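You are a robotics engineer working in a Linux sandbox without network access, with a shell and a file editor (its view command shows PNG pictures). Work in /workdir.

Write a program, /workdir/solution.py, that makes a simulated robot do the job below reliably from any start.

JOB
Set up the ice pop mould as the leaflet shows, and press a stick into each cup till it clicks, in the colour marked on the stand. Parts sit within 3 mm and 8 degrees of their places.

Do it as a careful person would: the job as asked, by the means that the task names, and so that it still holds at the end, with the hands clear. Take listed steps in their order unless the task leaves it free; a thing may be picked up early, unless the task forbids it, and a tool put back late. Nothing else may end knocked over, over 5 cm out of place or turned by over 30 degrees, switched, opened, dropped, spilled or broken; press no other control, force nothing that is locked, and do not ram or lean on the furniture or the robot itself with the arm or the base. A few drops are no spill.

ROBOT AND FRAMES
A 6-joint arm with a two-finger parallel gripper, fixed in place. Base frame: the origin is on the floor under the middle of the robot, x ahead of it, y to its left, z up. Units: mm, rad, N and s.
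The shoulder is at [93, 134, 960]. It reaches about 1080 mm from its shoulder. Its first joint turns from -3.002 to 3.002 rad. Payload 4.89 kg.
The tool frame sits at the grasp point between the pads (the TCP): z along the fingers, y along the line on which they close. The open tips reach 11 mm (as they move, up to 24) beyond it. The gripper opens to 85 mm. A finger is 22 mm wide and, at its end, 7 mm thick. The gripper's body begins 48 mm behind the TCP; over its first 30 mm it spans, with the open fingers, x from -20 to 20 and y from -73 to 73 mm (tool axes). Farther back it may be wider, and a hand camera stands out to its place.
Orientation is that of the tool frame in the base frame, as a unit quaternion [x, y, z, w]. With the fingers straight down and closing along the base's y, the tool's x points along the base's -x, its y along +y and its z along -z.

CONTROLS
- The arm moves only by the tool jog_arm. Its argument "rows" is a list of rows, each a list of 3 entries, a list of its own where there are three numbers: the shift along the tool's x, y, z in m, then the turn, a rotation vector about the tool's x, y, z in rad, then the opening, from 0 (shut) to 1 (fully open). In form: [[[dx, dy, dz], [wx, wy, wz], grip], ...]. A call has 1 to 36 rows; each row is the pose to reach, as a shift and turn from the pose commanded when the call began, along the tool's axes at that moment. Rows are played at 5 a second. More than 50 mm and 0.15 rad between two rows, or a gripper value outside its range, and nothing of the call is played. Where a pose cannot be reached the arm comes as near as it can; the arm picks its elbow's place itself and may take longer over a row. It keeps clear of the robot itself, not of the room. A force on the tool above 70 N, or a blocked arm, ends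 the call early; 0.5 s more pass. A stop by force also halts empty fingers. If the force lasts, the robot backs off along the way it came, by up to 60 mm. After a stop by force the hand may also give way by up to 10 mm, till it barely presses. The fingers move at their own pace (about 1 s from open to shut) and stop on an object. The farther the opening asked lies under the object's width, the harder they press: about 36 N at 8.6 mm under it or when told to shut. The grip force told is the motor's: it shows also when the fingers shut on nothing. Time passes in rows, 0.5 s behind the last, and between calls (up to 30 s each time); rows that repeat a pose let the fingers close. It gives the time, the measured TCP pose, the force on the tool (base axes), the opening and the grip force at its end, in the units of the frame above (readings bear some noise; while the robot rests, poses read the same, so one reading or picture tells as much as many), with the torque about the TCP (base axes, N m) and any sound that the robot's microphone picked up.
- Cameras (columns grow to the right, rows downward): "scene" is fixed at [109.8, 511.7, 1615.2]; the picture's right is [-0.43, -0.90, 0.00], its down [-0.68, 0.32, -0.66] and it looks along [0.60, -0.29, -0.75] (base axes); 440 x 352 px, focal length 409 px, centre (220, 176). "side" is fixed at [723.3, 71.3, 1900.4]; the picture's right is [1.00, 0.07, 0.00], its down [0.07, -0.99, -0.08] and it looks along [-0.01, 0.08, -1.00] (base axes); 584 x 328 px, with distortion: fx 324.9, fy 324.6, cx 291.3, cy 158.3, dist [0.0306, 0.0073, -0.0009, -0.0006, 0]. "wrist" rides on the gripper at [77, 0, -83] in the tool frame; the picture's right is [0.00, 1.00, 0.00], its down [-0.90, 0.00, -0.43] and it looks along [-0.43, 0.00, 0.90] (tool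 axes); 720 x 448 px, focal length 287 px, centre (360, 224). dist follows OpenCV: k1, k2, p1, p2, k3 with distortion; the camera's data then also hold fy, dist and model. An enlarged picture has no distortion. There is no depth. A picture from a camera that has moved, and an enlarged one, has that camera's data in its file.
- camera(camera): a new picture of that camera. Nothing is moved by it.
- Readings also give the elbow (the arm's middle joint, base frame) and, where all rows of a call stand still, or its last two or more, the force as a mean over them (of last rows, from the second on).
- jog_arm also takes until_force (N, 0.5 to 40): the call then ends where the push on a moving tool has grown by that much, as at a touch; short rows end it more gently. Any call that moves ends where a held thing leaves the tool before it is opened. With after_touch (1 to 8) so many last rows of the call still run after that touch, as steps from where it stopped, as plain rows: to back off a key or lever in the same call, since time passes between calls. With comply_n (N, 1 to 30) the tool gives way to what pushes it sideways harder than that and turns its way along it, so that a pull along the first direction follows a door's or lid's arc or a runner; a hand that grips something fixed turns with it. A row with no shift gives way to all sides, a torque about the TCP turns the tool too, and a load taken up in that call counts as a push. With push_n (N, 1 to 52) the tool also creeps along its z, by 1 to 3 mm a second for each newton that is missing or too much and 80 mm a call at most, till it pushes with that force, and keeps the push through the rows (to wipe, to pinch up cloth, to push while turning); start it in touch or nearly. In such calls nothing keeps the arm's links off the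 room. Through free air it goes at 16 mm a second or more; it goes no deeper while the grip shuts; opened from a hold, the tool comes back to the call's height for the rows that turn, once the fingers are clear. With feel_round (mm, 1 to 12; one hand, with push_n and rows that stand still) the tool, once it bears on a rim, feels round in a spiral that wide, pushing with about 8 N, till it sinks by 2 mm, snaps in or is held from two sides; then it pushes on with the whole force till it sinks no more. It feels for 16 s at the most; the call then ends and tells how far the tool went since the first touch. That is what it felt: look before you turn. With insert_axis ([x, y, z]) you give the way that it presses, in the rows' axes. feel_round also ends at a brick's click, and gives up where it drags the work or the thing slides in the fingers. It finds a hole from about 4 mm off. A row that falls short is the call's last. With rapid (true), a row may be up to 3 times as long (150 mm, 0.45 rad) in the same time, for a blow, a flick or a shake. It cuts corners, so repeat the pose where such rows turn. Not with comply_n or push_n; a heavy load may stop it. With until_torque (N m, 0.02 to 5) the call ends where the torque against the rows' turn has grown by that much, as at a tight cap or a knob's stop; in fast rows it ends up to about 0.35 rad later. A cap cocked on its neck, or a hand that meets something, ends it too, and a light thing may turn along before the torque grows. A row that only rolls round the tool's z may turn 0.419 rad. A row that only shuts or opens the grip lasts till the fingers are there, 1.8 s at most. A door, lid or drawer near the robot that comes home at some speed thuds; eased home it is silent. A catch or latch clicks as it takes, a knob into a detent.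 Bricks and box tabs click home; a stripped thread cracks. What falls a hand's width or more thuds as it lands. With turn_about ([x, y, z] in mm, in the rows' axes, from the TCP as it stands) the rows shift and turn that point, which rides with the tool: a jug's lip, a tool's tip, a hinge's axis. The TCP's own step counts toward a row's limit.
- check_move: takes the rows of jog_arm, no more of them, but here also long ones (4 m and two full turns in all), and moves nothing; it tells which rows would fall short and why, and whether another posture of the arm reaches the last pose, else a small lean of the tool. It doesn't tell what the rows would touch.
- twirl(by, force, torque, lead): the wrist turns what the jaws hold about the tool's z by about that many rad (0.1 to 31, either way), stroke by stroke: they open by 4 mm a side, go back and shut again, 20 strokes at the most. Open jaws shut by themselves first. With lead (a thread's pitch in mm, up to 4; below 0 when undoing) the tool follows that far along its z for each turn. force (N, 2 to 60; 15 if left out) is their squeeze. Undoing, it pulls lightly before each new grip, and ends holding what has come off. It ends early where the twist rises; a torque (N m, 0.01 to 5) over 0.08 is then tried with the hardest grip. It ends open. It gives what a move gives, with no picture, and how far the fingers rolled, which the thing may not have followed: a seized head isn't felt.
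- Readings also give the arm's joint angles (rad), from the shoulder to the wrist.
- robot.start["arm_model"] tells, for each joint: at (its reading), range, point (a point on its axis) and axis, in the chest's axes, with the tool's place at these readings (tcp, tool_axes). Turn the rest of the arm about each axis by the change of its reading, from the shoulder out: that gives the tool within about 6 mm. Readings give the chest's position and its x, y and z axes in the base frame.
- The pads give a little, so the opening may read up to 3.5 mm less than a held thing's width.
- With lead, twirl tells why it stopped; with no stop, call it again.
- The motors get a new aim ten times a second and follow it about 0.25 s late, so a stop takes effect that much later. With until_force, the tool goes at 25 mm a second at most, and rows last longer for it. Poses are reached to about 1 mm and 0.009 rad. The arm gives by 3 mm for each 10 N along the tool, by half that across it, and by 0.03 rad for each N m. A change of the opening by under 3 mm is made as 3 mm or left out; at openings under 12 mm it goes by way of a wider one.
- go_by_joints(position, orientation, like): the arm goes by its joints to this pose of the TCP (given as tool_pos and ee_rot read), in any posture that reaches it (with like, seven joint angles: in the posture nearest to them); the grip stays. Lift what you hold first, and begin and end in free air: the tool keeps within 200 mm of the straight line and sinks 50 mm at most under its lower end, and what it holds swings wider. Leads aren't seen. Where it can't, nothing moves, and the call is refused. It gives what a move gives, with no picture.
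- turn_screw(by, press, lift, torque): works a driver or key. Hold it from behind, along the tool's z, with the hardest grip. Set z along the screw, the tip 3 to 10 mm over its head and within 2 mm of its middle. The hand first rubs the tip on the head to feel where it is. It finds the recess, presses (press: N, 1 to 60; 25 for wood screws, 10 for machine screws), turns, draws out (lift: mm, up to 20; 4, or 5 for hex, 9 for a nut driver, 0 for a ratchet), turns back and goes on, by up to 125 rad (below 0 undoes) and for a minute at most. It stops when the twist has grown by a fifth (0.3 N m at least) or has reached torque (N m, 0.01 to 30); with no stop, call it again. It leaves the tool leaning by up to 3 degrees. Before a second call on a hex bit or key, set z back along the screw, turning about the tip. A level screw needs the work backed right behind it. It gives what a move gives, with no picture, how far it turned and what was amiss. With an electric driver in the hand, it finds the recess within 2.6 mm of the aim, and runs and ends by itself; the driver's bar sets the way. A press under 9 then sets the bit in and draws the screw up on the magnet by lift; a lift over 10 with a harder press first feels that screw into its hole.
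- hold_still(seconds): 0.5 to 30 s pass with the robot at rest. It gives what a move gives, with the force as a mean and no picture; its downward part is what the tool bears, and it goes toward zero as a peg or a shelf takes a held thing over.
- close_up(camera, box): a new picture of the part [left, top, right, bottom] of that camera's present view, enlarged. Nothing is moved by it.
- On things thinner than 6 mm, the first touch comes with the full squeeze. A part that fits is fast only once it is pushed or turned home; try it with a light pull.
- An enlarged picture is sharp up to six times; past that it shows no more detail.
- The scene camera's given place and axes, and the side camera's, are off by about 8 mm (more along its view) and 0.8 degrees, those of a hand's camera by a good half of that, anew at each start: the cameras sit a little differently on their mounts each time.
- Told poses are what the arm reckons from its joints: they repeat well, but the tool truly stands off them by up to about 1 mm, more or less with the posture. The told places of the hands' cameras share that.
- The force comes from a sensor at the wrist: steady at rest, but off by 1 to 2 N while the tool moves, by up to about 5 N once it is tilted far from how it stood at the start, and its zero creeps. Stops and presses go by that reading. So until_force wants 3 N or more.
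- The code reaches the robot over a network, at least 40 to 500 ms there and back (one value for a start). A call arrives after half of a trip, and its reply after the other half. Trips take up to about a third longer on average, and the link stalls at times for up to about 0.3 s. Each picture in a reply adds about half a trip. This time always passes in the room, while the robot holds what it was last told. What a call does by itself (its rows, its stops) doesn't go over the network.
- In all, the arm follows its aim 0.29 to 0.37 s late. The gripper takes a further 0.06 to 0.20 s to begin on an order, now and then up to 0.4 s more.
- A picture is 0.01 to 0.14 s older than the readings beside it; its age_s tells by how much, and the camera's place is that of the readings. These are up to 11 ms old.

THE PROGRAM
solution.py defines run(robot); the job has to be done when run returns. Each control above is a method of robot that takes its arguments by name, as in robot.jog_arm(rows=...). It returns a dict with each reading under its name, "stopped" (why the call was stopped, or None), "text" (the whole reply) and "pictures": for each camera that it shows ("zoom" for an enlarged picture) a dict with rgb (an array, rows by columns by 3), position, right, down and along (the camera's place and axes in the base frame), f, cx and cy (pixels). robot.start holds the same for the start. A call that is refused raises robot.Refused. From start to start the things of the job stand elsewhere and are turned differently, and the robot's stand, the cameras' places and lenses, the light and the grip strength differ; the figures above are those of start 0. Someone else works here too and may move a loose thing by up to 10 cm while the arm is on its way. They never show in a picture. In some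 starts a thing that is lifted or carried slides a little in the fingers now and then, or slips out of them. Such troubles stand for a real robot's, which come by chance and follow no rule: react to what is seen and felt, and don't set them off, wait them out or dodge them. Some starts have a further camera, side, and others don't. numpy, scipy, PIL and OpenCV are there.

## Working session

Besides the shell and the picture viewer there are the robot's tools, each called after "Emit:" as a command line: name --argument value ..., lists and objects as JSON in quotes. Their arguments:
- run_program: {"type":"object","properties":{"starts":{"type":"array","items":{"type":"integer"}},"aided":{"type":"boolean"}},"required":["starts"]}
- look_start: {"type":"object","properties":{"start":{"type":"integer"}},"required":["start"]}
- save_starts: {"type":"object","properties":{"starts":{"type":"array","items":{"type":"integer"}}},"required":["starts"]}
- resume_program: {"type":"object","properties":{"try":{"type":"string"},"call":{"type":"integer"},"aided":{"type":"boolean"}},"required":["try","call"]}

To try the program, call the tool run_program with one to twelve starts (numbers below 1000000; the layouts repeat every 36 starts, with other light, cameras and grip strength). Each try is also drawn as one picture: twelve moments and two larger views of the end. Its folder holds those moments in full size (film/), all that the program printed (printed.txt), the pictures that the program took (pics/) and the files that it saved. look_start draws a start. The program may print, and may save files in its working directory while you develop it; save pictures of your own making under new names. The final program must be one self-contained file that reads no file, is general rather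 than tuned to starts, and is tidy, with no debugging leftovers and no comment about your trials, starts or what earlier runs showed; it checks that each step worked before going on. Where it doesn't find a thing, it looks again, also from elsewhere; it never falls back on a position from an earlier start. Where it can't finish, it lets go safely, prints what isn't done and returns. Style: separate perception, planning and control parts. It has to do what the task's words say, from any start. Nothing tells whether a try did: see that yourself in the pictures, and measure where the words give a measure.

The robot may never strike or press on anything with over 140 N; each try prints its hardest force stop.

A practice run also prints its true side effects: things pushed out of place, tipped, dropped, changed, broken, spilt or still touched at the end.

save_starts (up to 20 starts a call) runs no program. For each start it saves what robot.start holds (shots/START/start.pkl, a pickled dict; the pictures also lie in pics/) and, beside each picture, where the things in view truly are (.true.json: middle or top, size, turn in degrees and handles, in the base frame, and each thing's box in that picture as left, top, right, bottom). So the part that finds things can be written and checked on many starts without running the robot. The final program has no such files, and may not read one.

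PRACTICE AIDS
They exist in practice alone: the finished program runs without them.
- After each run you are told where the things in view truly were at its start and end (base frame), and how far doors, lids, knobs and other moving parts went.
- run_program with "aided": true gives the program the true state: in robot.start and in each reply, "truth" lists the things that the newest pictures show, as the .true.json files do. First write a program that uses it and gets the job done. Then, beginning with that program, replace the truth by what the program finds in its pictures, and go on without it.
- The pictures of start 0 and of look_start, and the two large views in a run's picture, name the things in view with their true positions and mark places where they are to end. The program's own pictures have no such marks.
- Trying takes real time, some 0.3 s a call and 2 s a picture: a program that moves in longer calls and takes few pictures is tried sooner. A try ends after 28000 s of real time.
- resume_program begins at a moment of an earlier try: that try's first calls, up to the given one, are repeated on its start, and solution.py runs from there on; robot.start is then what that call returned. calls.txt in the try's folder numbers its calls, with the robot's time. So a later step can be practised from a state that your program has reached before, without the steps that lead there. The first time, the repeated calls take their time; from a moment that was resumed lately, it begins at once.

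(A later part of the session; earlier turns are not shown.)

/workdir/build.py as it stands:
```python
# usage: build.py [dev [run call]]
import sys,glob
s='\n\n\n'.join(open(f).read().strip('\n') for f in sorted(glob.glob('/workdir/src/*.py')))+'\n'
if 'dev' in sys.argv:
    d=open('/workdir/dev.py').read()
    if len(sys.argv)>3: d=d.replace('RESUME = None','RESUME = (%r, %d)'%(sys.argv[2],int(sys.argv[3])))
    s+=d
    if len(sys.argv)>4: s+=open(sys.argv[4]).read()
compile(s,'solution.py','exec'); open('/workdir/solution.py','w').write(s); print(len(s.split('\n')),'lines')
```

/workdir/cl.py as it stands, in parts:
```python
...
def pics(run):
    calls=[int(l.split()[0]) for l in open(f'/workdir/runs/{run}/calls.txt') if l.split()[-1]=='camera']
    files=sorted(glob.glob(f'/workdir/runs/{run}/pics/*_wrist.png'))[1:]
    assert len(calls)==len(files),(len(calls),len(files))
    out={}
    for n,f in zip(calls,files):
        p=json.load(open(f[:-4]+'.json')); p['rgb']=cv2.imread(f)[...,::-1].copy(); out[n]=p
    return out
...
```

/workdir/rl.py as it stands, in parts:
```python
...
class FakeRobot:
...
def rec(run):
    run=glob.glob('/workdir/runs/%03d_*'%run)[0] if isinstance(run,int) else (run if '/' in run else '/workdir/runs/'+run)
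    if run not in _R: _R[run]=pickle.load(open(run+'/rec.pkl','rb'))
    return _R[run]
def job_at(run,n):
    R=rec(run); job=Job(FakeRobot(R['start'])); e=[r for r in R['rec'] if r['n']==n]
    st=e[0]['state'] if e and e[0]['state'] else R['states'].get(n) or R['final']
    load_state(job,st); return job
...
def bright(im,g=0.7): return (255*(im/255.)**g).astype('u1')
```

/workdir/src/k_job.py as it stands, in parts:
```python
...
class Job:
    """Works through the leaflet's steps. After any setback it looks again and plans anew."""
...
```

View /workdir/runs/041_start18/film.png

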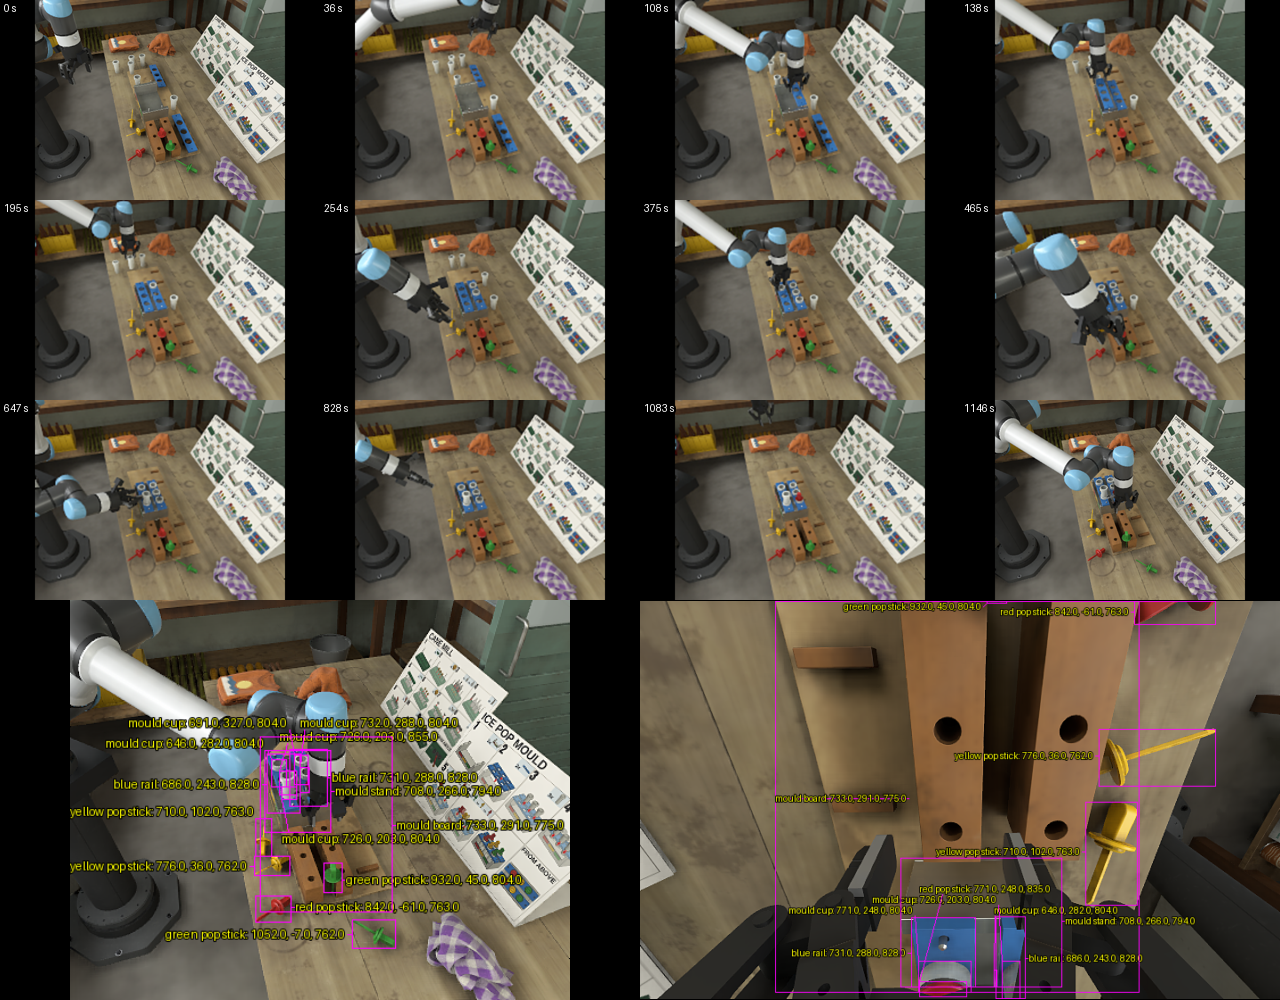

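```bash
cd /workdir; cat > t39.py <<'EOF'
exec(open('/workdir/cl.py').read())
P=pics('041_start18'); job=job_at('041_start24',168)
import json
job18=Job(FakeRobot(rec('041_start24')['start']))
ns=[n for n in P if 162<n<=184]; ns2=[n for n in P if 184<n<=234]; print(ns,ns2)
ims=[]
for n in [ns[0],ns[3],ns[5],ns2[2],ns2[3],ns2[7]]:
    ims.append(cv2.resize(bright(P[n]['rgb'][...,::-1]),None,fx=0.8,fy=0.8))
cv2.imwrite('v/a.png',np.vstack([np.hstack(ims[:3]),np.hstack(ims[3:])]))
EOF
OMP_NUM_THREADS=1 python3 t39.py; grep -E "^\[(16[0-3]|19[0-9]|20[0-9]|21[0-3])\]" runs/041_start18/dev.log | grep -v -E "mould|follow" | cut -c1-170
```

```text
[165, 167, 170, 172, 174, 176, 178, 180, 182, 184] [187, 192, 194, 199, 204, 209, 215, 217, 220, 222, 224, 226, 228, 230, 232, 234]
[160]     jog 7 {'until_force': 10.0} t 399.4 [-387.3  -21.1  135.3] F [-0.1 -0.7 -1.3] op 37.4 ff 18.2 
[161]    confirm True cup white [-388.   -20.9   40.1] yaw -101.3 tilt 0.3 head 133 moved [ 0.5 -0.5 -0.5 -0.  -0.3 -0. ] edges 0.90/132 share 0.95/0.88
[162]     jog 22 {} t 406.2 [  0.4 -32.3 202.6] F [-0.4 -0.6  0.5] op 51.9 ff 0.1 heard: thud
[162] DROP front middle cup row 21 [  0.3 -31.7 108.5]
[162] SETBACK DROPPED
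[190]     jog 3 {} t 495.6 [ 53.2 107.7 104. ] F [ 0.  -1.   1.2] op 37.1 ff 17.8 
[191]     jog 7 {'until_force': 10.0} t 498.4 [ 52.4 108.  143.7] F [-0.6 -1.2  0.6] op 37.1 ff 17.5 
[192]    confirm True cup white [ 54.2 110.4  49.1] yaw -94.0 tilt 0.3 head 116 moved [-0.2  0.4 -0.8  0.2  0.  -0. ] edges 0.92/138 share 0.94/0.88
[194]    confirm True cup white [ -0.3 -31.3 111.6] yaw -119.9 tilt 0.1 head -68 moved [ 0.3 -0.3  0.3 -0.1 -0.  -0. ] edges 0.91/138 share 0.98/0.88
[194]    hover:  tool [ -2.3 -33.3 123.9] part [  0.3 -31.8  29.5] lean 10 grip [13.8 -0.  93.4] slant 10.2 off [-0.3 -0.6  0.2  0.1  0.   0.1]
[196]     jog 19 {'until_force': 5.0} t 506.6 [ -2.4 -33.  169.9] F [-0.4 -0.9  1.6] op 37.1 ff 18.1 stopped in row 11: force
[199]    confirm True cup white [ -0.4 -31.2 111.9] yaw -119.9 tilt 0.4 head 17 moved [ 0.4 -0.3  0.  -0.2 -0.3 -0. ] edges 0.81/138 share 0.82/0.91
[199]    hover:  tool [ -2.3 -33.3 123.8] part [  0.4 -31.7  29.5] lean 11 grip [14.2 -0.  93.3] slant 10.6 off [ 0.2 -0.7  0.4  0.1 -0.3  0.1]
[201]     jog 19 {'until_force': 5.0} t 514.5 [ -2.4 -33.5 169.6] F [ 0.2 -1.3  1.2] op 37.1 ff 17.6 stopped in row 10: force
[204]    confirm True cup white [ -0.5 -32.5 111.2] yaw -119.9 tilt 0.4 head 67 moved [ 0.3 -0.3  0.  -0.2 -0.2 -0. ] edges 0.81/138 share 0.98/0.88
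[204]    hover:  tool [ -2.5 -33.3 123.8] part [  0.2 -31.9  29.5] lean 11 grip [14.7  0.1 93.2] slant 10.9 off [-0.5 -0.1 -0.1 -0.2 -0.3  0.2]
[206]     jog 19 {'until_force': 5.0} t 522.1 [ -2.1 -33.1 169.6] F [-0.3 -1.   1.3] op 37.1 ff 17.6 stopped in row 11: force
[209]    confirm True cup white [ -1.2 -30.9 111.8] yaw -119.9 tilt 0.4 head 0 moved [ 0.5 -0.5  0.2 -0.3 -0.3 -0. ] edges 0.80/137 share 0.82/0.94
[209]    hover:  tool [ -2.4 -33.3 123.7] part [  0.2 -31.8  29.6] lean 11 grip [15.3  0.2 92.9] slant 11.3 off [-0.4 -1.2  0.3  0.2 -0.2  0. ]
[211]     jog 19 {'until_force': 5.0} t 529.9 [ -2.3 -34.4 169.6] F [-0.1 -1.1  1.6] op 37.1 ff 17.8 stopped in row 10: force
[212] SETBACK the cup does not go into its place
[213]     jog 23 {} t 534.7 [-32.6  51.4 231.1] F [-0.1 -1.9  0.3] op 35.1 ff 0.2 stopped in row 6: the held thing left the tool
[213] SETBACK the move was cut short
```

View /workdir/v/a.png

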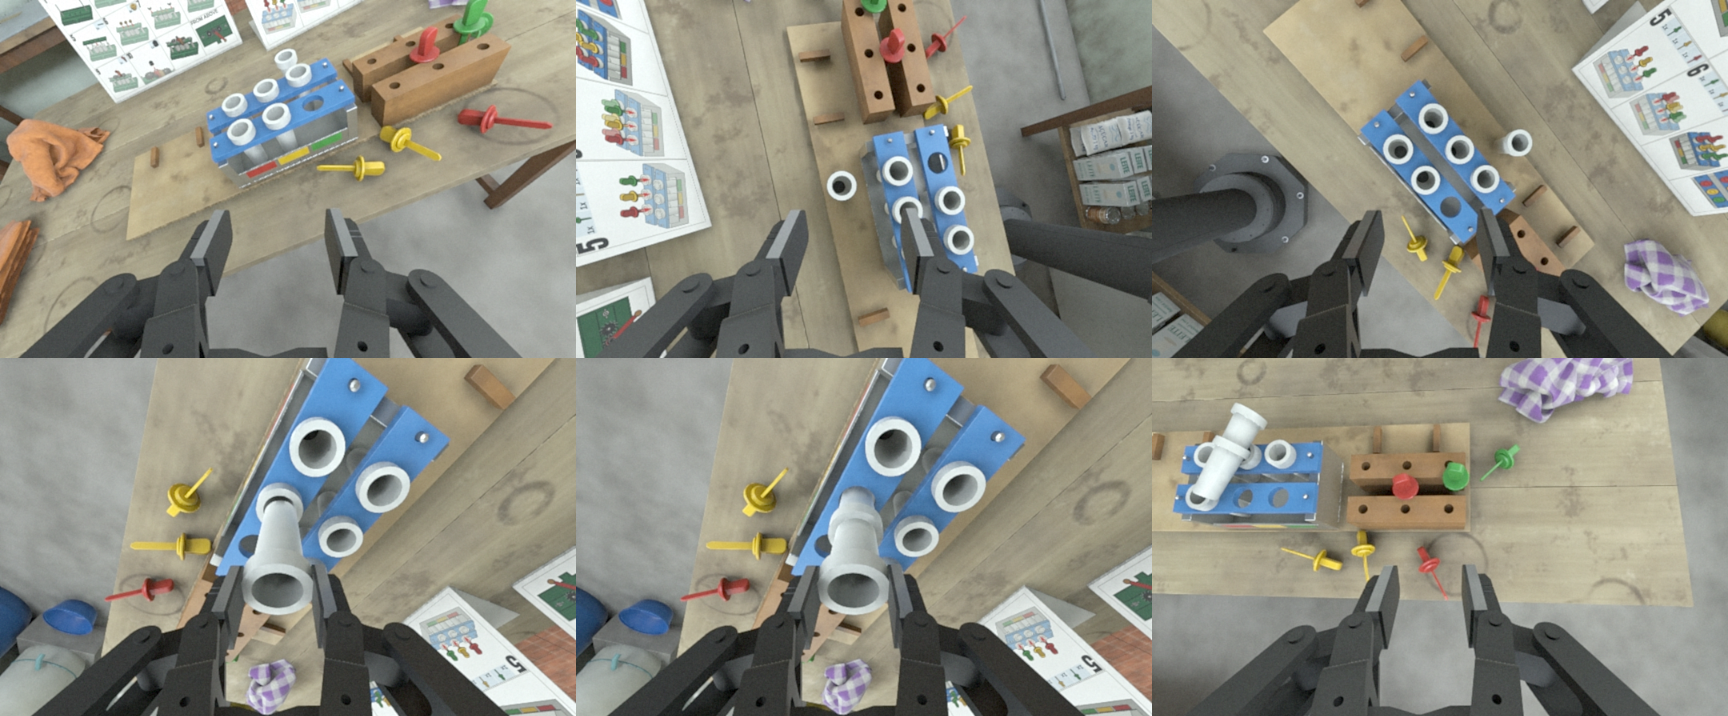

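```bash
cd /workdir && python3 build.py && wc -l solution.py && diff <(cat clean_v2.py) solution.py | head -120; ls; wc -l src/*.py
```

```text
2500 lines
2499 solution.py
1167a1168,1177
>     def sidestep(self, tool, opening, bodies, load):
>         """A pose a little aside, from which there is clearly more room on the way up, or None."""
>         tools = np.array([pose(offset) @ tool for offset in [np.zeros(3), *circle(15, count=12)]])
>         joints = self.joints([shift(z=z) @ each for each in tools for z in (0, 20, 40)])
>         room = np.zeros(len(joints))
>         usable = self.allowed(joints, 0.5)
>         room[usable] = self.gaps(joints[usable], opening, bodies, load).min(1)
>         room = room.reshape(len(tools), -1).min(1)
>         return tools[np.argmax(room)] if room[0] < min(room.max() - 2, ROOM / 2) else None
> 
1169,1171c1179,1193
<         """The lowest clear path from one tool pose to another, or None. An empty hand travels high.
<         Less room is enough near the tight poses; unless others are given, these are the path's ends."""
<         ends, tight = self.joints([start, goal]), np.array(tight or [start, goal])
---
>         """A clear path from one tool pose to another, or None. Less room is enough near the tight poses;
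>         unless others are given, these are the path's ends. To get out of a tight place, a held part
>         may go aside first or, failing that, pass things with no room to spare."""
>         tight = tight or [start, goal]
>         path = self._arch(start, goal, opening, bodies, load, tight)
>         if path is not None or load is None:
>             return path
>         if (aside := self.sidestep(start, opening, bodies, load)) is not None:
>             path = joined([self._arch(a, b, opening, bodies, load, tight + [aside])
>                            for a, b in ((start, aside), (aside, goal))])
>         return self._arch(start, goal, opening, bodies, load - (0, 0, 0, 5), tight) if path is None else path
> 
>     def _arch(self, start, goal, opening, bodies, load, tight):
>         """The lowest clear path that goes up, across and down, or None. An empty hand travels high."""
>         ends, tight = self.joints([start, goal]), np.array(tight)
1181,1182c1203,1204
<             legs = [self.along(a, b, straight) for a, b in zip(stops, stops[1:])]
<             if any(leg is None for leg in legs):
---
>             joints = joined([self.along(a, b, straight) for a, b in zip(stops, stops[1:])])
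>             if joints is None:
1184d1205
<             joints = np.vstack(legs)
1202,1203c1223,1224
<                 legs = [self.route(a, b, opening, bodies, load, [start, goal]) for a, b in ((start, via), (via, goal))]
<                 paths.append(None if any(leg is None for leg in legs) else np.concatenate(legs))
---
>                 paths.append(joined([self.route(a, b, opening, bodies, load, [start, goal])
>                                      for a, b in ((start, via), (via, goal))]))
1205a1227,1230
> 
> 
> def joined(legs):
>     return None if any(leg is None for leg in legs) else np.concatenate(legs)
bod2.py
build.py
cl.py
clean_v1.py
clean_v2.py
dev.py
dims.py
e1.py
e2.py
e3.py
e4.py
ed.py
kin.py
lay.py
lg.sh
mont.py
p1.py
p2.py
p3.py
pics
rl.py
runs
shots
solution.py
src
src_bak1
src_bak2
src_bak3
src_bak4
src_bak5
src_bak6
src_old1
start0
t1.py
t10.py
t11.py
t12.py
t13.py
t14.py
t15.py
t16.py
t17.py
t18.py
t19.py
t2.py
t20.py
t21.py
t22.py
t23.py
t24.py
t25.py
t26.py
t27.py
t28.py
t29.py
t3.py
t30.py
t31.py
t32.py
t33.py
t34.py
t35.py
t36.py
t37.py
t38.py
t39.py
t4.py
t5.py
t6.py
t7.py
t8.py
t_cal.py
t_dbg.py
t_dense.py
t_find.py
t_fing.py
t_grip.py
t_hand.py
t_loc.py
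t_plan.py
t_reach.py
t_route.py
t_y.py
tl.py
v
x1.py
x_drop.py
x_edge.py
x_one.py
x_press.py
x_rail.py
xl.py
xlib.py
   114 src/a_geometry.py
   217 src/b_shapes.py
   279 src/c_fit.py
   295 src/d_find.py
   110 src/e_scene.py
   290 src/f_space.py
   617 src/g_plan.py
   113 src/h_arm.py
    93 src/i_survey.py
   253 src/j_hand.py
   110 src/k_job.py
  2491 total
```

```bash
cd /workdir && cat src/d_find.py src/e_scene.py
```

```text
# ======================================================================================
# Perception: finding the things
# ======================================================================================

SHAPES = dict(rail=RAIL, cup=CUP, stick=STICK)
RAIL_STARTS = [shift(x, y, REST_TOP + RAIL_HALF[2]) for x, y in RAIL_RESTS]
STAND_START = shift(z=BOARD_TOP)
LEAST_EDGES = dict(rail=0.5, cup=0.55, stick=0.45)      # share of an outline that has to be seen
VOXEL = 6.0
AREA = (-640, 640), (-230, 560)     # the part of the table that is searched, in x and y


def grid(*ranges, step):
    return np.stack(np.meshgrid(*[np.arange(low, high, step) for low, high in ranges], indexing="ij"), -1)


def board_scorer(views):
    """Scores poses of the board by its rack, and by the rails and the stand on it."""
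    blue, wood, white = (Evidence(views, tint) for tint in ("blue", "wood", "white"))
    rails = np.vstack([apply(start, RAIL.probes) for start in RAIL_STARTS])
    beside = np.vstack([apply(start, RAIL.probes[:18:2] * (1.15, 1.7, 1)) for start in RAIL_STARTS])
    stand = apply(STAND_START, STAND.probes[::2])
    return lambda poses: (blue.score(poses, rails) - 0.5 * blue.score(poses, beside)
                          + 0.5 * wood.score(poses, BOARD.probes) + 0.2 * white.score(poses, stand))


def locate_board(view):
    """The board's rough pose from one wide picture, or None. Each blue patch is tried as a rail."""
    _, _, sizes, centres = cv2.connectedComponentsWithStats((view.tints["blue"] > 0.5).astype(np.uint8))
    patches = [i for i in 1 + np.argsort(-sizes[1:, cv2.CC_STAT_AREA])[:10] if sizes[i, cv2.CC_STAT_AREA] > 25]
    turns = np.array([turn(yaw * Z) for yaw in rad(np.arange(0, 360, 5))])
    turns = np.concatenate([turns @ invert(start) @ shift(x) for start in RAIL_STARTS for x in (-50, 0, 50)])
    eye, rays = view.camera[:3, 3], view.rays(centres[patches]) @ view.camera[:3, :3].T
    seeds = [pose(eye + ray * (height - eye[2]) / ray[2]) @ turns
             for ray in rays[rays[:, 2] < -0.2] for height in np.arange(550, min(1000, eye[2] - 150), 30)]
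    if not seeds:
        return None
    score = board_scorer([view])
    best = search(score, np.concatenate(seeds), (20, 20, 25, 0, 0, 0.06), rounds=8, kept=60, tried=900)
    seeds = [pose(share * (eye - best[:3, 3]) + x * best[:3, 0]) @ best
             for share in np.linspace(-0.1, 0.2, 31) for x in range(-60, 61, 15)]
    best = search(score, np.array(seeds), (10, 10, 10, 0, 0, 0.03))
    return best if score(best[None])[0] > 0.4 else None


def table_colour(views):
    """The colour of the bare table round the board."""
    places = grid((-400, 400), (-150, 250), (0, 1), step=12.0).reshape(-1, 3)
    places = places[(places[:, 1] < BOARD_Y[0] - 25) | (places[:, 1] > BOARD_Y[1] + 35)]
    sights = [(view, *view.sight(places, view.depths(()))) for view in views]
    return np.median(np.vstack([sample(view.rgb, pixels[seen]) for view, pixels, seen in sights]), axis=0)


def calibrate(views):
    """Fits the board, the stand, the rails and the camera's mount. Returns the bodies that fit."""
    board_pose = search(board_scorer(views), np.eye(4)[None], (15, 15, 10, 0, 0, 0.04))
    board = Body("board", BOARD, board_pose, "wood")
    bodies = [board, Body("stand", STAND, board_pose @ STAND_START, "white")]
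    bodies += [Body("rail", RAIL, board_pose @ start, "blue") for start in RAIL_STARTS]
    for view in views:
        seen_at = search(board_scorer([view]), board_pose[None], (6, 6, 0, 0, 0, 0), rounds=5, tried=150)
        view.slack = invert(view.told) @ board_pose @ invert(seen_at) @ view.told
    for slack, reaches in ((8, (10, 9, 7, 5, 4, 3)), (1, (8, 6, 4, 3)), (0.3, (4, 4, 3, 3)), (0.3, (3, 2, 2, 1.5))):
        doubt = (0.05, 0.05, 0.05, 1e-4, 1e-4, 1e-4) if slack > 1 else (8, 8, 8, 1e-4, 1e-4, 0.05)
        quality = fit(views, dict.fromkeys(bodies, doubt), reaches=reaches, slack=slack)
    return [body for body in bodies if quality[body][0] > 0.4]


def label_of(stand):
    return Body("label", LABEL, stand.pose)


def read_label(views, stand, bodies):
    """The colour marked on the stand for each column of cups, or None where the bodies hide it."""
    patch = grid((-15, 16), (-64, -63), (LABEL_HEIGHT - 3, LABEL_HEIGHT + 4), step=3.0).reshape(-1, 3)
    places = apply(stand.pose, patch + np.outer(CUP_XS, X)[:, None])
    facing = [view for view in views if unit(apply(invert(stand.pose), view.camera[:3, 3]) + 64 * Y)[1] < -0.3]
    shares = []
    for tint in STICK_TINTS:
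        agreement, count = Evidence(facing, tint, bodies).at(places)
        shares.append(agreement.sum(1) / np.maximum(count.sum(1), 8))
    return [STICK_TINTS[np.argmax(column)] if column.max() > 0.5 else None for column in np.array(shares).T]


def table_front(views):
    """The line of the table's front edge, from where the table's colour is seen."""
    places = grid(*AREA, (0, 1), step=10.0)[:, :, 0]
    agreement, count = Evidence(views, "table").at(places)
    bare = ndimage.binary_opening((agreement > 1.5) & (agreement > 0.9 * count), np.ones((2, 2)))
    sides = ConvexHull(cv2.boxPoints(cv2.minAreaRect(places[bare, :2].astype(np.float32)))).equations
    return sides[np.argmin(sides[:, 1])]


def edge_distance(points, front):
    return -(points[..., :2] @ front[:2] + front[2])


def over_table(points, front):
    return edge_distance(points, front) > 8


def seed_poses(kind, place, random, count=2000):
    """Poses in which a thing of this kind might have the given place near its middle, or a stick on its stem."""
    turns = Rotation.random(count, random_state=random).as_matrix()
    if kind == "rail":
        turns = Rotation.from_euler("ZYX", random.uniform(-1, 1, (count, 3)) * rad([180, 25, 90])).as_matrix()
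    level = np.arange(count) < count // 6
    turns[level] = Rotation.from_rotvec(np.outer(random.uniform(0, 2 * np.pi, level.sum()), Z)).as_matrix()
    centre, spread = dict(rail=((0, 0, 0), (50, 8, 3)), cup=((0, 0, 50), (4, 4, 16)),
                          stick=((0, 0, 10), (3, 3, 9)))[kind]
    on_thing = random.normal(centre, spread, (count, 3))
    if kind == "stick":
        on_thing[-count // 4:, 2] -= 45
    poses = np.tile(np.eye(4), (count, 1, 1))
    poses[:, :3, :3] = turns
    poses[:, :3, 3] = place - np.einsum("nij,nj->ni", turns, on_thing)
    return poses


def best_pose(evidence, kind, seeds):
    """The pose, near the seeds, at which the views best show the thing; it may not cut the table.
    One view does not tell how a rail is tilted; of its two like faces, the upper one counts as its top."""
    probes = SHAPES[kind].probes
    tilts = (0.2, 0.2) if kind != "rail" else (0.25, 0.06) if len(evidence.views) > 1 else (0, 0)

    def score(poses):
        sunk = np.maximum(-apply(poses, probes)[..., 2].min(1), 0)
        return evidence.score(poses, probes) - 0.03 * sunk

    found = search(score, seeds, (4, 4, 5, *tilts, 0.4 if kind == "stick" else 0.1))
    return found @ turn(np.pi * X) if kind == "rail" and found[2, 2] < -0.1 else found


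def refine(views, body, others, doubt=FREE):
    """Fits one body's edges, and returns the fit's quality. A stick that may be turned is tried from several
    turns about its axis and, as it looks much the same from above, on its head as well."""
    turning = body.kind == "stick" and doubt[5] > 0.1
    rolls = rad([0, 45, 90, 135] if turning else [0])
    doubt = (*doubt[:5], 1e-4) if body.kind == "cup" else doubt

    def best_fit(starts):
        trials = [body.at(start @ turn(roll * Z)) for start in starts for roll in rolls]
        fits = [(fit(views, {trial: doubt}, others)[trial], trial.pose) for trial in trials]
        return max(fits, key=lambda pair: pair[0])

    starts = [body.pose]
    if turning and rad(6) < tilt_of(body.pose) < rad(45):
        starts.append(pose(apply(body.pose, 15 * Z) - 15 * Z, axes_from(Z, body.pose[:3, 0])))
    quality, body.pose = best_fit(starts)
    if turning and quality[0] < 0.8 and not is_lying(body):
        other_quality, other_pose = best_fit([body.pose @ shift(z=DISC_TOP) @ turn(np.pi * X)])
        if other_quality[0] > max(quality[0] + 0.1, 0.75):
            quality, body.pose = other_quality, other_pose
    return quality


def shown_share(evidence, body):
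    """How much of what can be seen of the body has its colour, and how much can be seen."""
    agreement, count = evidence.at(apply(body.pose, body.shape.probes))
    return (agreement.sum() + 0.6) / (count.sum() + 1), count.mean()


def spill(evidence, body):
    """How much of the ground just round the body's outline has its colour, too."""
    edges = body.shape.edges[~body.shape.is_mouth]
    halo = apply(body.pose, edges[:, 0] + 4 * unit(edges[:, 2] + edges[:, 3]))
    beside = [np.isinf(body.entry(view.camera[:3, 3], halo, grow=2)) for view, _ in evidence.views]
    agreement, count = evidence.at(halo, beside)
    return agreement.sum() / (count.sum() + 5)


def confirm(views, body, others, doubt=FREE, or_at=()):
    """Fits a body to the views where it is thought to be or, if it is well in sight and fits badly there,
    at other likely poses. Tells whether they show it. If not, it stays as it was."""
    evidence, best, to_beat = Evidence(views, body.tint, others), None, -np.inf
    for number, guess in enumerate(itertools.chain([body.pose], or_at)):
        trial = body.at(guess)
        edges, count = refine(views, trial, others, doubt)
        share, sightings = shown_share(evidence, trial)
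        if edges > LEAST_EDGES[body.kind] and count >= 12 and share > 1.1 - edges:
            unlikely = 0.09 * (number > 0) + (distance(trial.pose, body.pose) / 40) ** 2
            merit = edges - spill(evidence, trial) + 0.15 * np.log(count) - unlikely
            if merit > to_beat:
                best, to_beat = trial, merit
            if edges > 0.88 - 0.08 * (number == 0) or sightings < 0.3:
                break
    if best:
        body.pose = best.pose
    return best is not None


def nearby(views, body, others, normal=Z):
    """Poses to which a body may have slid or turned, in the plane with this normal."""
    plane = pose(body.middle, axes_from(normal, X))
    local = invert(plane) @ body.pose
    slides = scatter(np.tile(plane, (600, 1, 1)), (8, 8, 1, 0.03, 0.03, 0.3), np.random.default_rng(0))
    found = best_pose(Evidence(views, body.tint, others), body.kind, slides @ local)
    yield pose(found[:3, 3], axes_from(found[:3, 2], body.pose[:3, 0]))
    yield from (plane @ pose(offset) @ local for offset in circle(7, count=6))


def fit_group(views, bodies, others, doubt, **options):
    """Fits bodies that move as one with the first; returns the share of their edges that is seen."""
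    quality = fit(views, {bodies[0]: doubt}, others, riders=bodies[1:], **options).values()
    return sum(share * count for share, count in quality) / max(sum(count for _, count in quality), 30)


def relocate(views, bodies, others, doubt):
    """As fit_group; but if the bodies fit badly, the level ground round them is searched for their colours."""
    share = fit_group(views, bodies, others, doubt)
    if share > 0.72:
        return share
    lead = bodies[0].pose
    offsets = [invert(lead) @ body.pose for body in bodies]
    clues = [(Evidence(views, body.tint), apply(at, body.shape.probes)) for body, at in zip(bodies, offsets)]
    seeds = [lead @ shift(x, y) @ turn(yaw * Z) for yaw in (-0.4, -0.2, 0, 0.2, 0.4)
             for x, y in grid((-108, 109), (-108, 109), step=12.0).reshape(-1, 2)]
    found = search(lambda poses: sum(evidence.score(poses, probes) for evidence, probes in clues),
                   np.array(seeds), (6, 6, 0, 0, 0, 0.06), rounds=8)
    trials = [body.at(found @ at) for body, at in zip(bodies, offsets)]
    if fit_group(views, trials, others, FLAT, reaches=(10, 9, 8, 6, 4, 3, 2, 1.5, 1)) < share + 0.08:
        return share
    for body, trial in zip(bodies, trials):
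        body.pose = trial.pose
    return fit_group(views, bodies, others, doubt)


def is_missing(views, body, others):
    """Whether the views look well at the body's place and do not show its colour there."""
    share, sightings = shown_share(Evidence(views, body.tint, others), body)
    return sightings > 0.5 and share < 0.35


def find_parts(views, kind, tint, wanted, known, front):
    """Finds up to so many further things of one kind and colour, the plainest first."""
    places = grid(AREA[0], (AREA[1][0], 380), (2, 150), step=VOXEL)
    open_places = over_table(places, front)
    random, found = np.random.default_rng(1), []
    for _ in range(wanted + 14):
        if len(found) >= wanted:
            break
        tinted = [body for body in known + found if body.tint == tint or body.kind == "label" and kind == "stick"]
        evidence = Evidence(views, tint, known + found, tinted)
        agreement, count = evidence.at(places[open_places])
        filled = np.zeros(open_places.shape, np.float32)
        filled[open_places] = ramp(agreement / np.maximum(count, 2), 0.55, 0.95) * ramp(count, -1, 4)
        open_places &= filled > 0
        blobs = ndimage.gaussian_filter(filled, 1.0)
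        if kind == "cup":
            blobs = ndimage.gaussian_filter(filled, 1.5) - 1.3 * ndimage.gaussian_filter(filled, 5.0)
        if blobs.max() < 0.15:
            break
        peak = places[np.unravel_index(np.argmax(blobs), blobs.shape)]
        body = Body(kind, SHAPES[kind], best_pose(evidence, kind, seed_poses(kind, peak, random)), tint)
        edges, _ = refine(views, body, known + found)
        share, sightings = shown_share(evidence, body)
        if edges > LEAST_EDGES[kind] and share > min(0.75, 1.22 - edges) and sightings > 0.7:
            found.append(body)
        else:
            open_places &= np.linalg.norm(places - peak, axis=-1) > 35
    return found


class Heap:
    """Things of unknown shape, kept as the distance to them from each point of a grid."""
    STEP = 10.0

    def __init__(self, places, filled):
        self.origin, self.points = places[0, 0, 0], places[filled]
        self.distances = ndimage.distance_transform_edt(~filled) * self.STEP - self.STEP / 2
        self.low, self.high = self.points.min(0) - self.STEP / 2, self.points.max(0) + self.STEP / 2
        self.points = np.array([self.low, self.high])

    def gap(self, points):
        cells = ((points - self.origin) / self.STEP).T
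        return ndimage.map_coordinates(self.distances, cells, order=1, mode="nearest")


def find_clutter(views, known, front):
    """Whatever else stands on the table, up to the height at which some view sees past it."""
    places = grid(*AREA, (5, 340), step=Heap.STEP)
    evidence = Evidence(views, "table", known, blank=known)
    agreement, count = evidence.at(places)
    covered = over_table(places[:, :, 0], front) & (count[:, :, 0] > 0) & (agreement[:, :, 0] < 0.3)
    patches, patch_count = ndimage.label(ndimage.binary_opening(covered, np.ones((3, 3))))
    levels = places.shape[2]
    heights = np.logical_and.accumulate(agreement < 0.5, axis=2).sum(2) * (patches > 0)
    for patch in (patches == number + 1 for number in range(patch_count)):
        measured = heights[patch][heights[patch] < levels]
        low = len(measured) > 0.6 * patch.sum()
        heights[patch] = np.minimum(heights[patch], np.percentile(measured, 80)) if low else levels
    filled = np.arange(levels) < heights[..., None]
    return [Body("clutter", Shape(plain=[Heap(places, filled)]), np.eye(4))] if filled.any() else []


# ======================================================================================
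# Perception: the scene as a whole
# ======================================================================================

PARTS = [("rail", "blue", 2)] + [("stick", tint, 2) for tint in STICK_TINTS] + [("cup", "white", 6)]
NEAR_LEVEL = np.array([4, 4, 1.5, 0.002, 0.002, 0.04])


def levelled(T, height):
    return pose((*T[:2, 3], height), turn(yaw_of(T) * Z)[:3, :3])


class Scene:
    """What is known to be on the table, and how far the mould is built."""

    def __init__(self, seats, board, stand, rails, front):
        self.seats, self.board, self.stand, self.front = seats, board, stand, front
        self.loose, self.clutter = list(rails), []
        self.marks = [None] * len(CUP_XS)
        self.mould_seen = True          # in the latest overviews

    @property
    def seated(self):
        return [seat.part for seat in self.seats if seat.part]

    def things(self, *without):
        bodies = [self.board, self.stand, label_of(self.stand)] + self.seated + self.loose
        return [body for body in bodies if body not in without]

    def obstacles(self, *without):
        return self.things(*without) + self.clutter

    def as_built(self, *without):
        """The obstacles as they will be when every seat is filled."""
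        parts = [Body(seat.kind, SHAPES[seat.kind], self.stand.pose @ seat.place) for seat in self.seats]
        return self.obstacles(*self.seated, *without) + parts

    def put_in(self, part, seat):
        self.loose.remove(part)
        seat.part, part.pose = part, self.stand.pose @ seat.place

    def on_table(self):
        """The loose parts that rest on the table itself."""
        return [part for part in self.loose if apply(part.pose, part.shape.corners)[:, 2].min() < BOARD_TOP / 2]

    def shift_board(self, way):
        """Moves the board, and all that stands on it, by a vector."""
        left_behind = self.on_table()
        for body in [self.board] + [part for part in self.loose if part not in left_behind]:
            body.pose = pose(way) @ body.pose
        self._put_stand(pose(way) @ self.stand.pose)

    def refit_mould(self, views, method=fit_group):
        """Fits the stand together with all that is seated in it; tells whether it was seen there."""
        before, members = self.stand.pose, [self.stand] + self.seated
        self._put_stand(levelled(before, BOARD_TOP))
        seen = method(views, members, self.things(*members), NEAR_LEVEL) > 0.45
        if not seen:
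            self._put_stand(before)
        return seen

    def follow_mould(self, view, trust=0.5):
        """Checks the mould in one view. Of a shift that is small, only the trusted share is believed."""
        before = self.stand.pose
        seen = self.refit_mould([view])
        step = step_between(before, self.stand.pose)
        if np.linalg.norm(step[:2]) < 2.6 and abs(step[5]) < rad(0.7):
            self._put_stand(before @ nudge(step * trust))
        return seen

    def _put_stand(self, new_pose):
        self.stand.pose = new_pose
        for seat in self.seats:
            if seat.part:
                seat.part.pose = new_pose @ seat.place

    def _taken(self, seat):
        return seat.part or any(seat.harbours(part, self.stand) for part in self.loose)

    def _check(self, views, seat):
        """Counts a seat as empty again if its part is gone or does not sit right."""
        others, trial = self.things(seat.part), seat.part.at(seat.part.pose)
        if confirm(views, trial, others):
            if not seat.fits(trial, self.stand):
                self.loose.append(trial)
                seat.part = None
        elif is_missing(views, trial, others):
            seat.part = None

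    def _is_there(self, views, part):
        others = self.things(part)
        return confirm(views, part, others) or confirm(views, part, others, FREE, nearby(views, part, others))

    def update(self, views):
        """Brings all that is known up to date from a set of overviews. Seats are judged only if the mould is seen."""
        self.board.pose = levelled(self.board.pose, 0)
        relocate(views, [self.board], [], FLAT)
        self.mould_seen = self.refit_mould(views, relocate)
        for seat in reversed(self.seats * self.mould_seen):
            if seat.part and not any(seat in other.supports and self._taken(other) for other in self.seats):
                self._check(views, seat)
        self.loose = [part for part in self.loose if self._is_there(views, part)]
        for kind, tint, number in PARTS:
            wanted = number - sum(part.tint == tint for part in self.seated + self.loose)
            self.loose += find_parts(views, kind, tint, wanted, self.things(), self.front)
        seen = read_label(views, self.stand, self.seated + self.loose)
        self.marks = [old or new for old, new in zip(self.marks, seen)]
        self.clutter = find_clutter(views, self.things(), self.front)
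```

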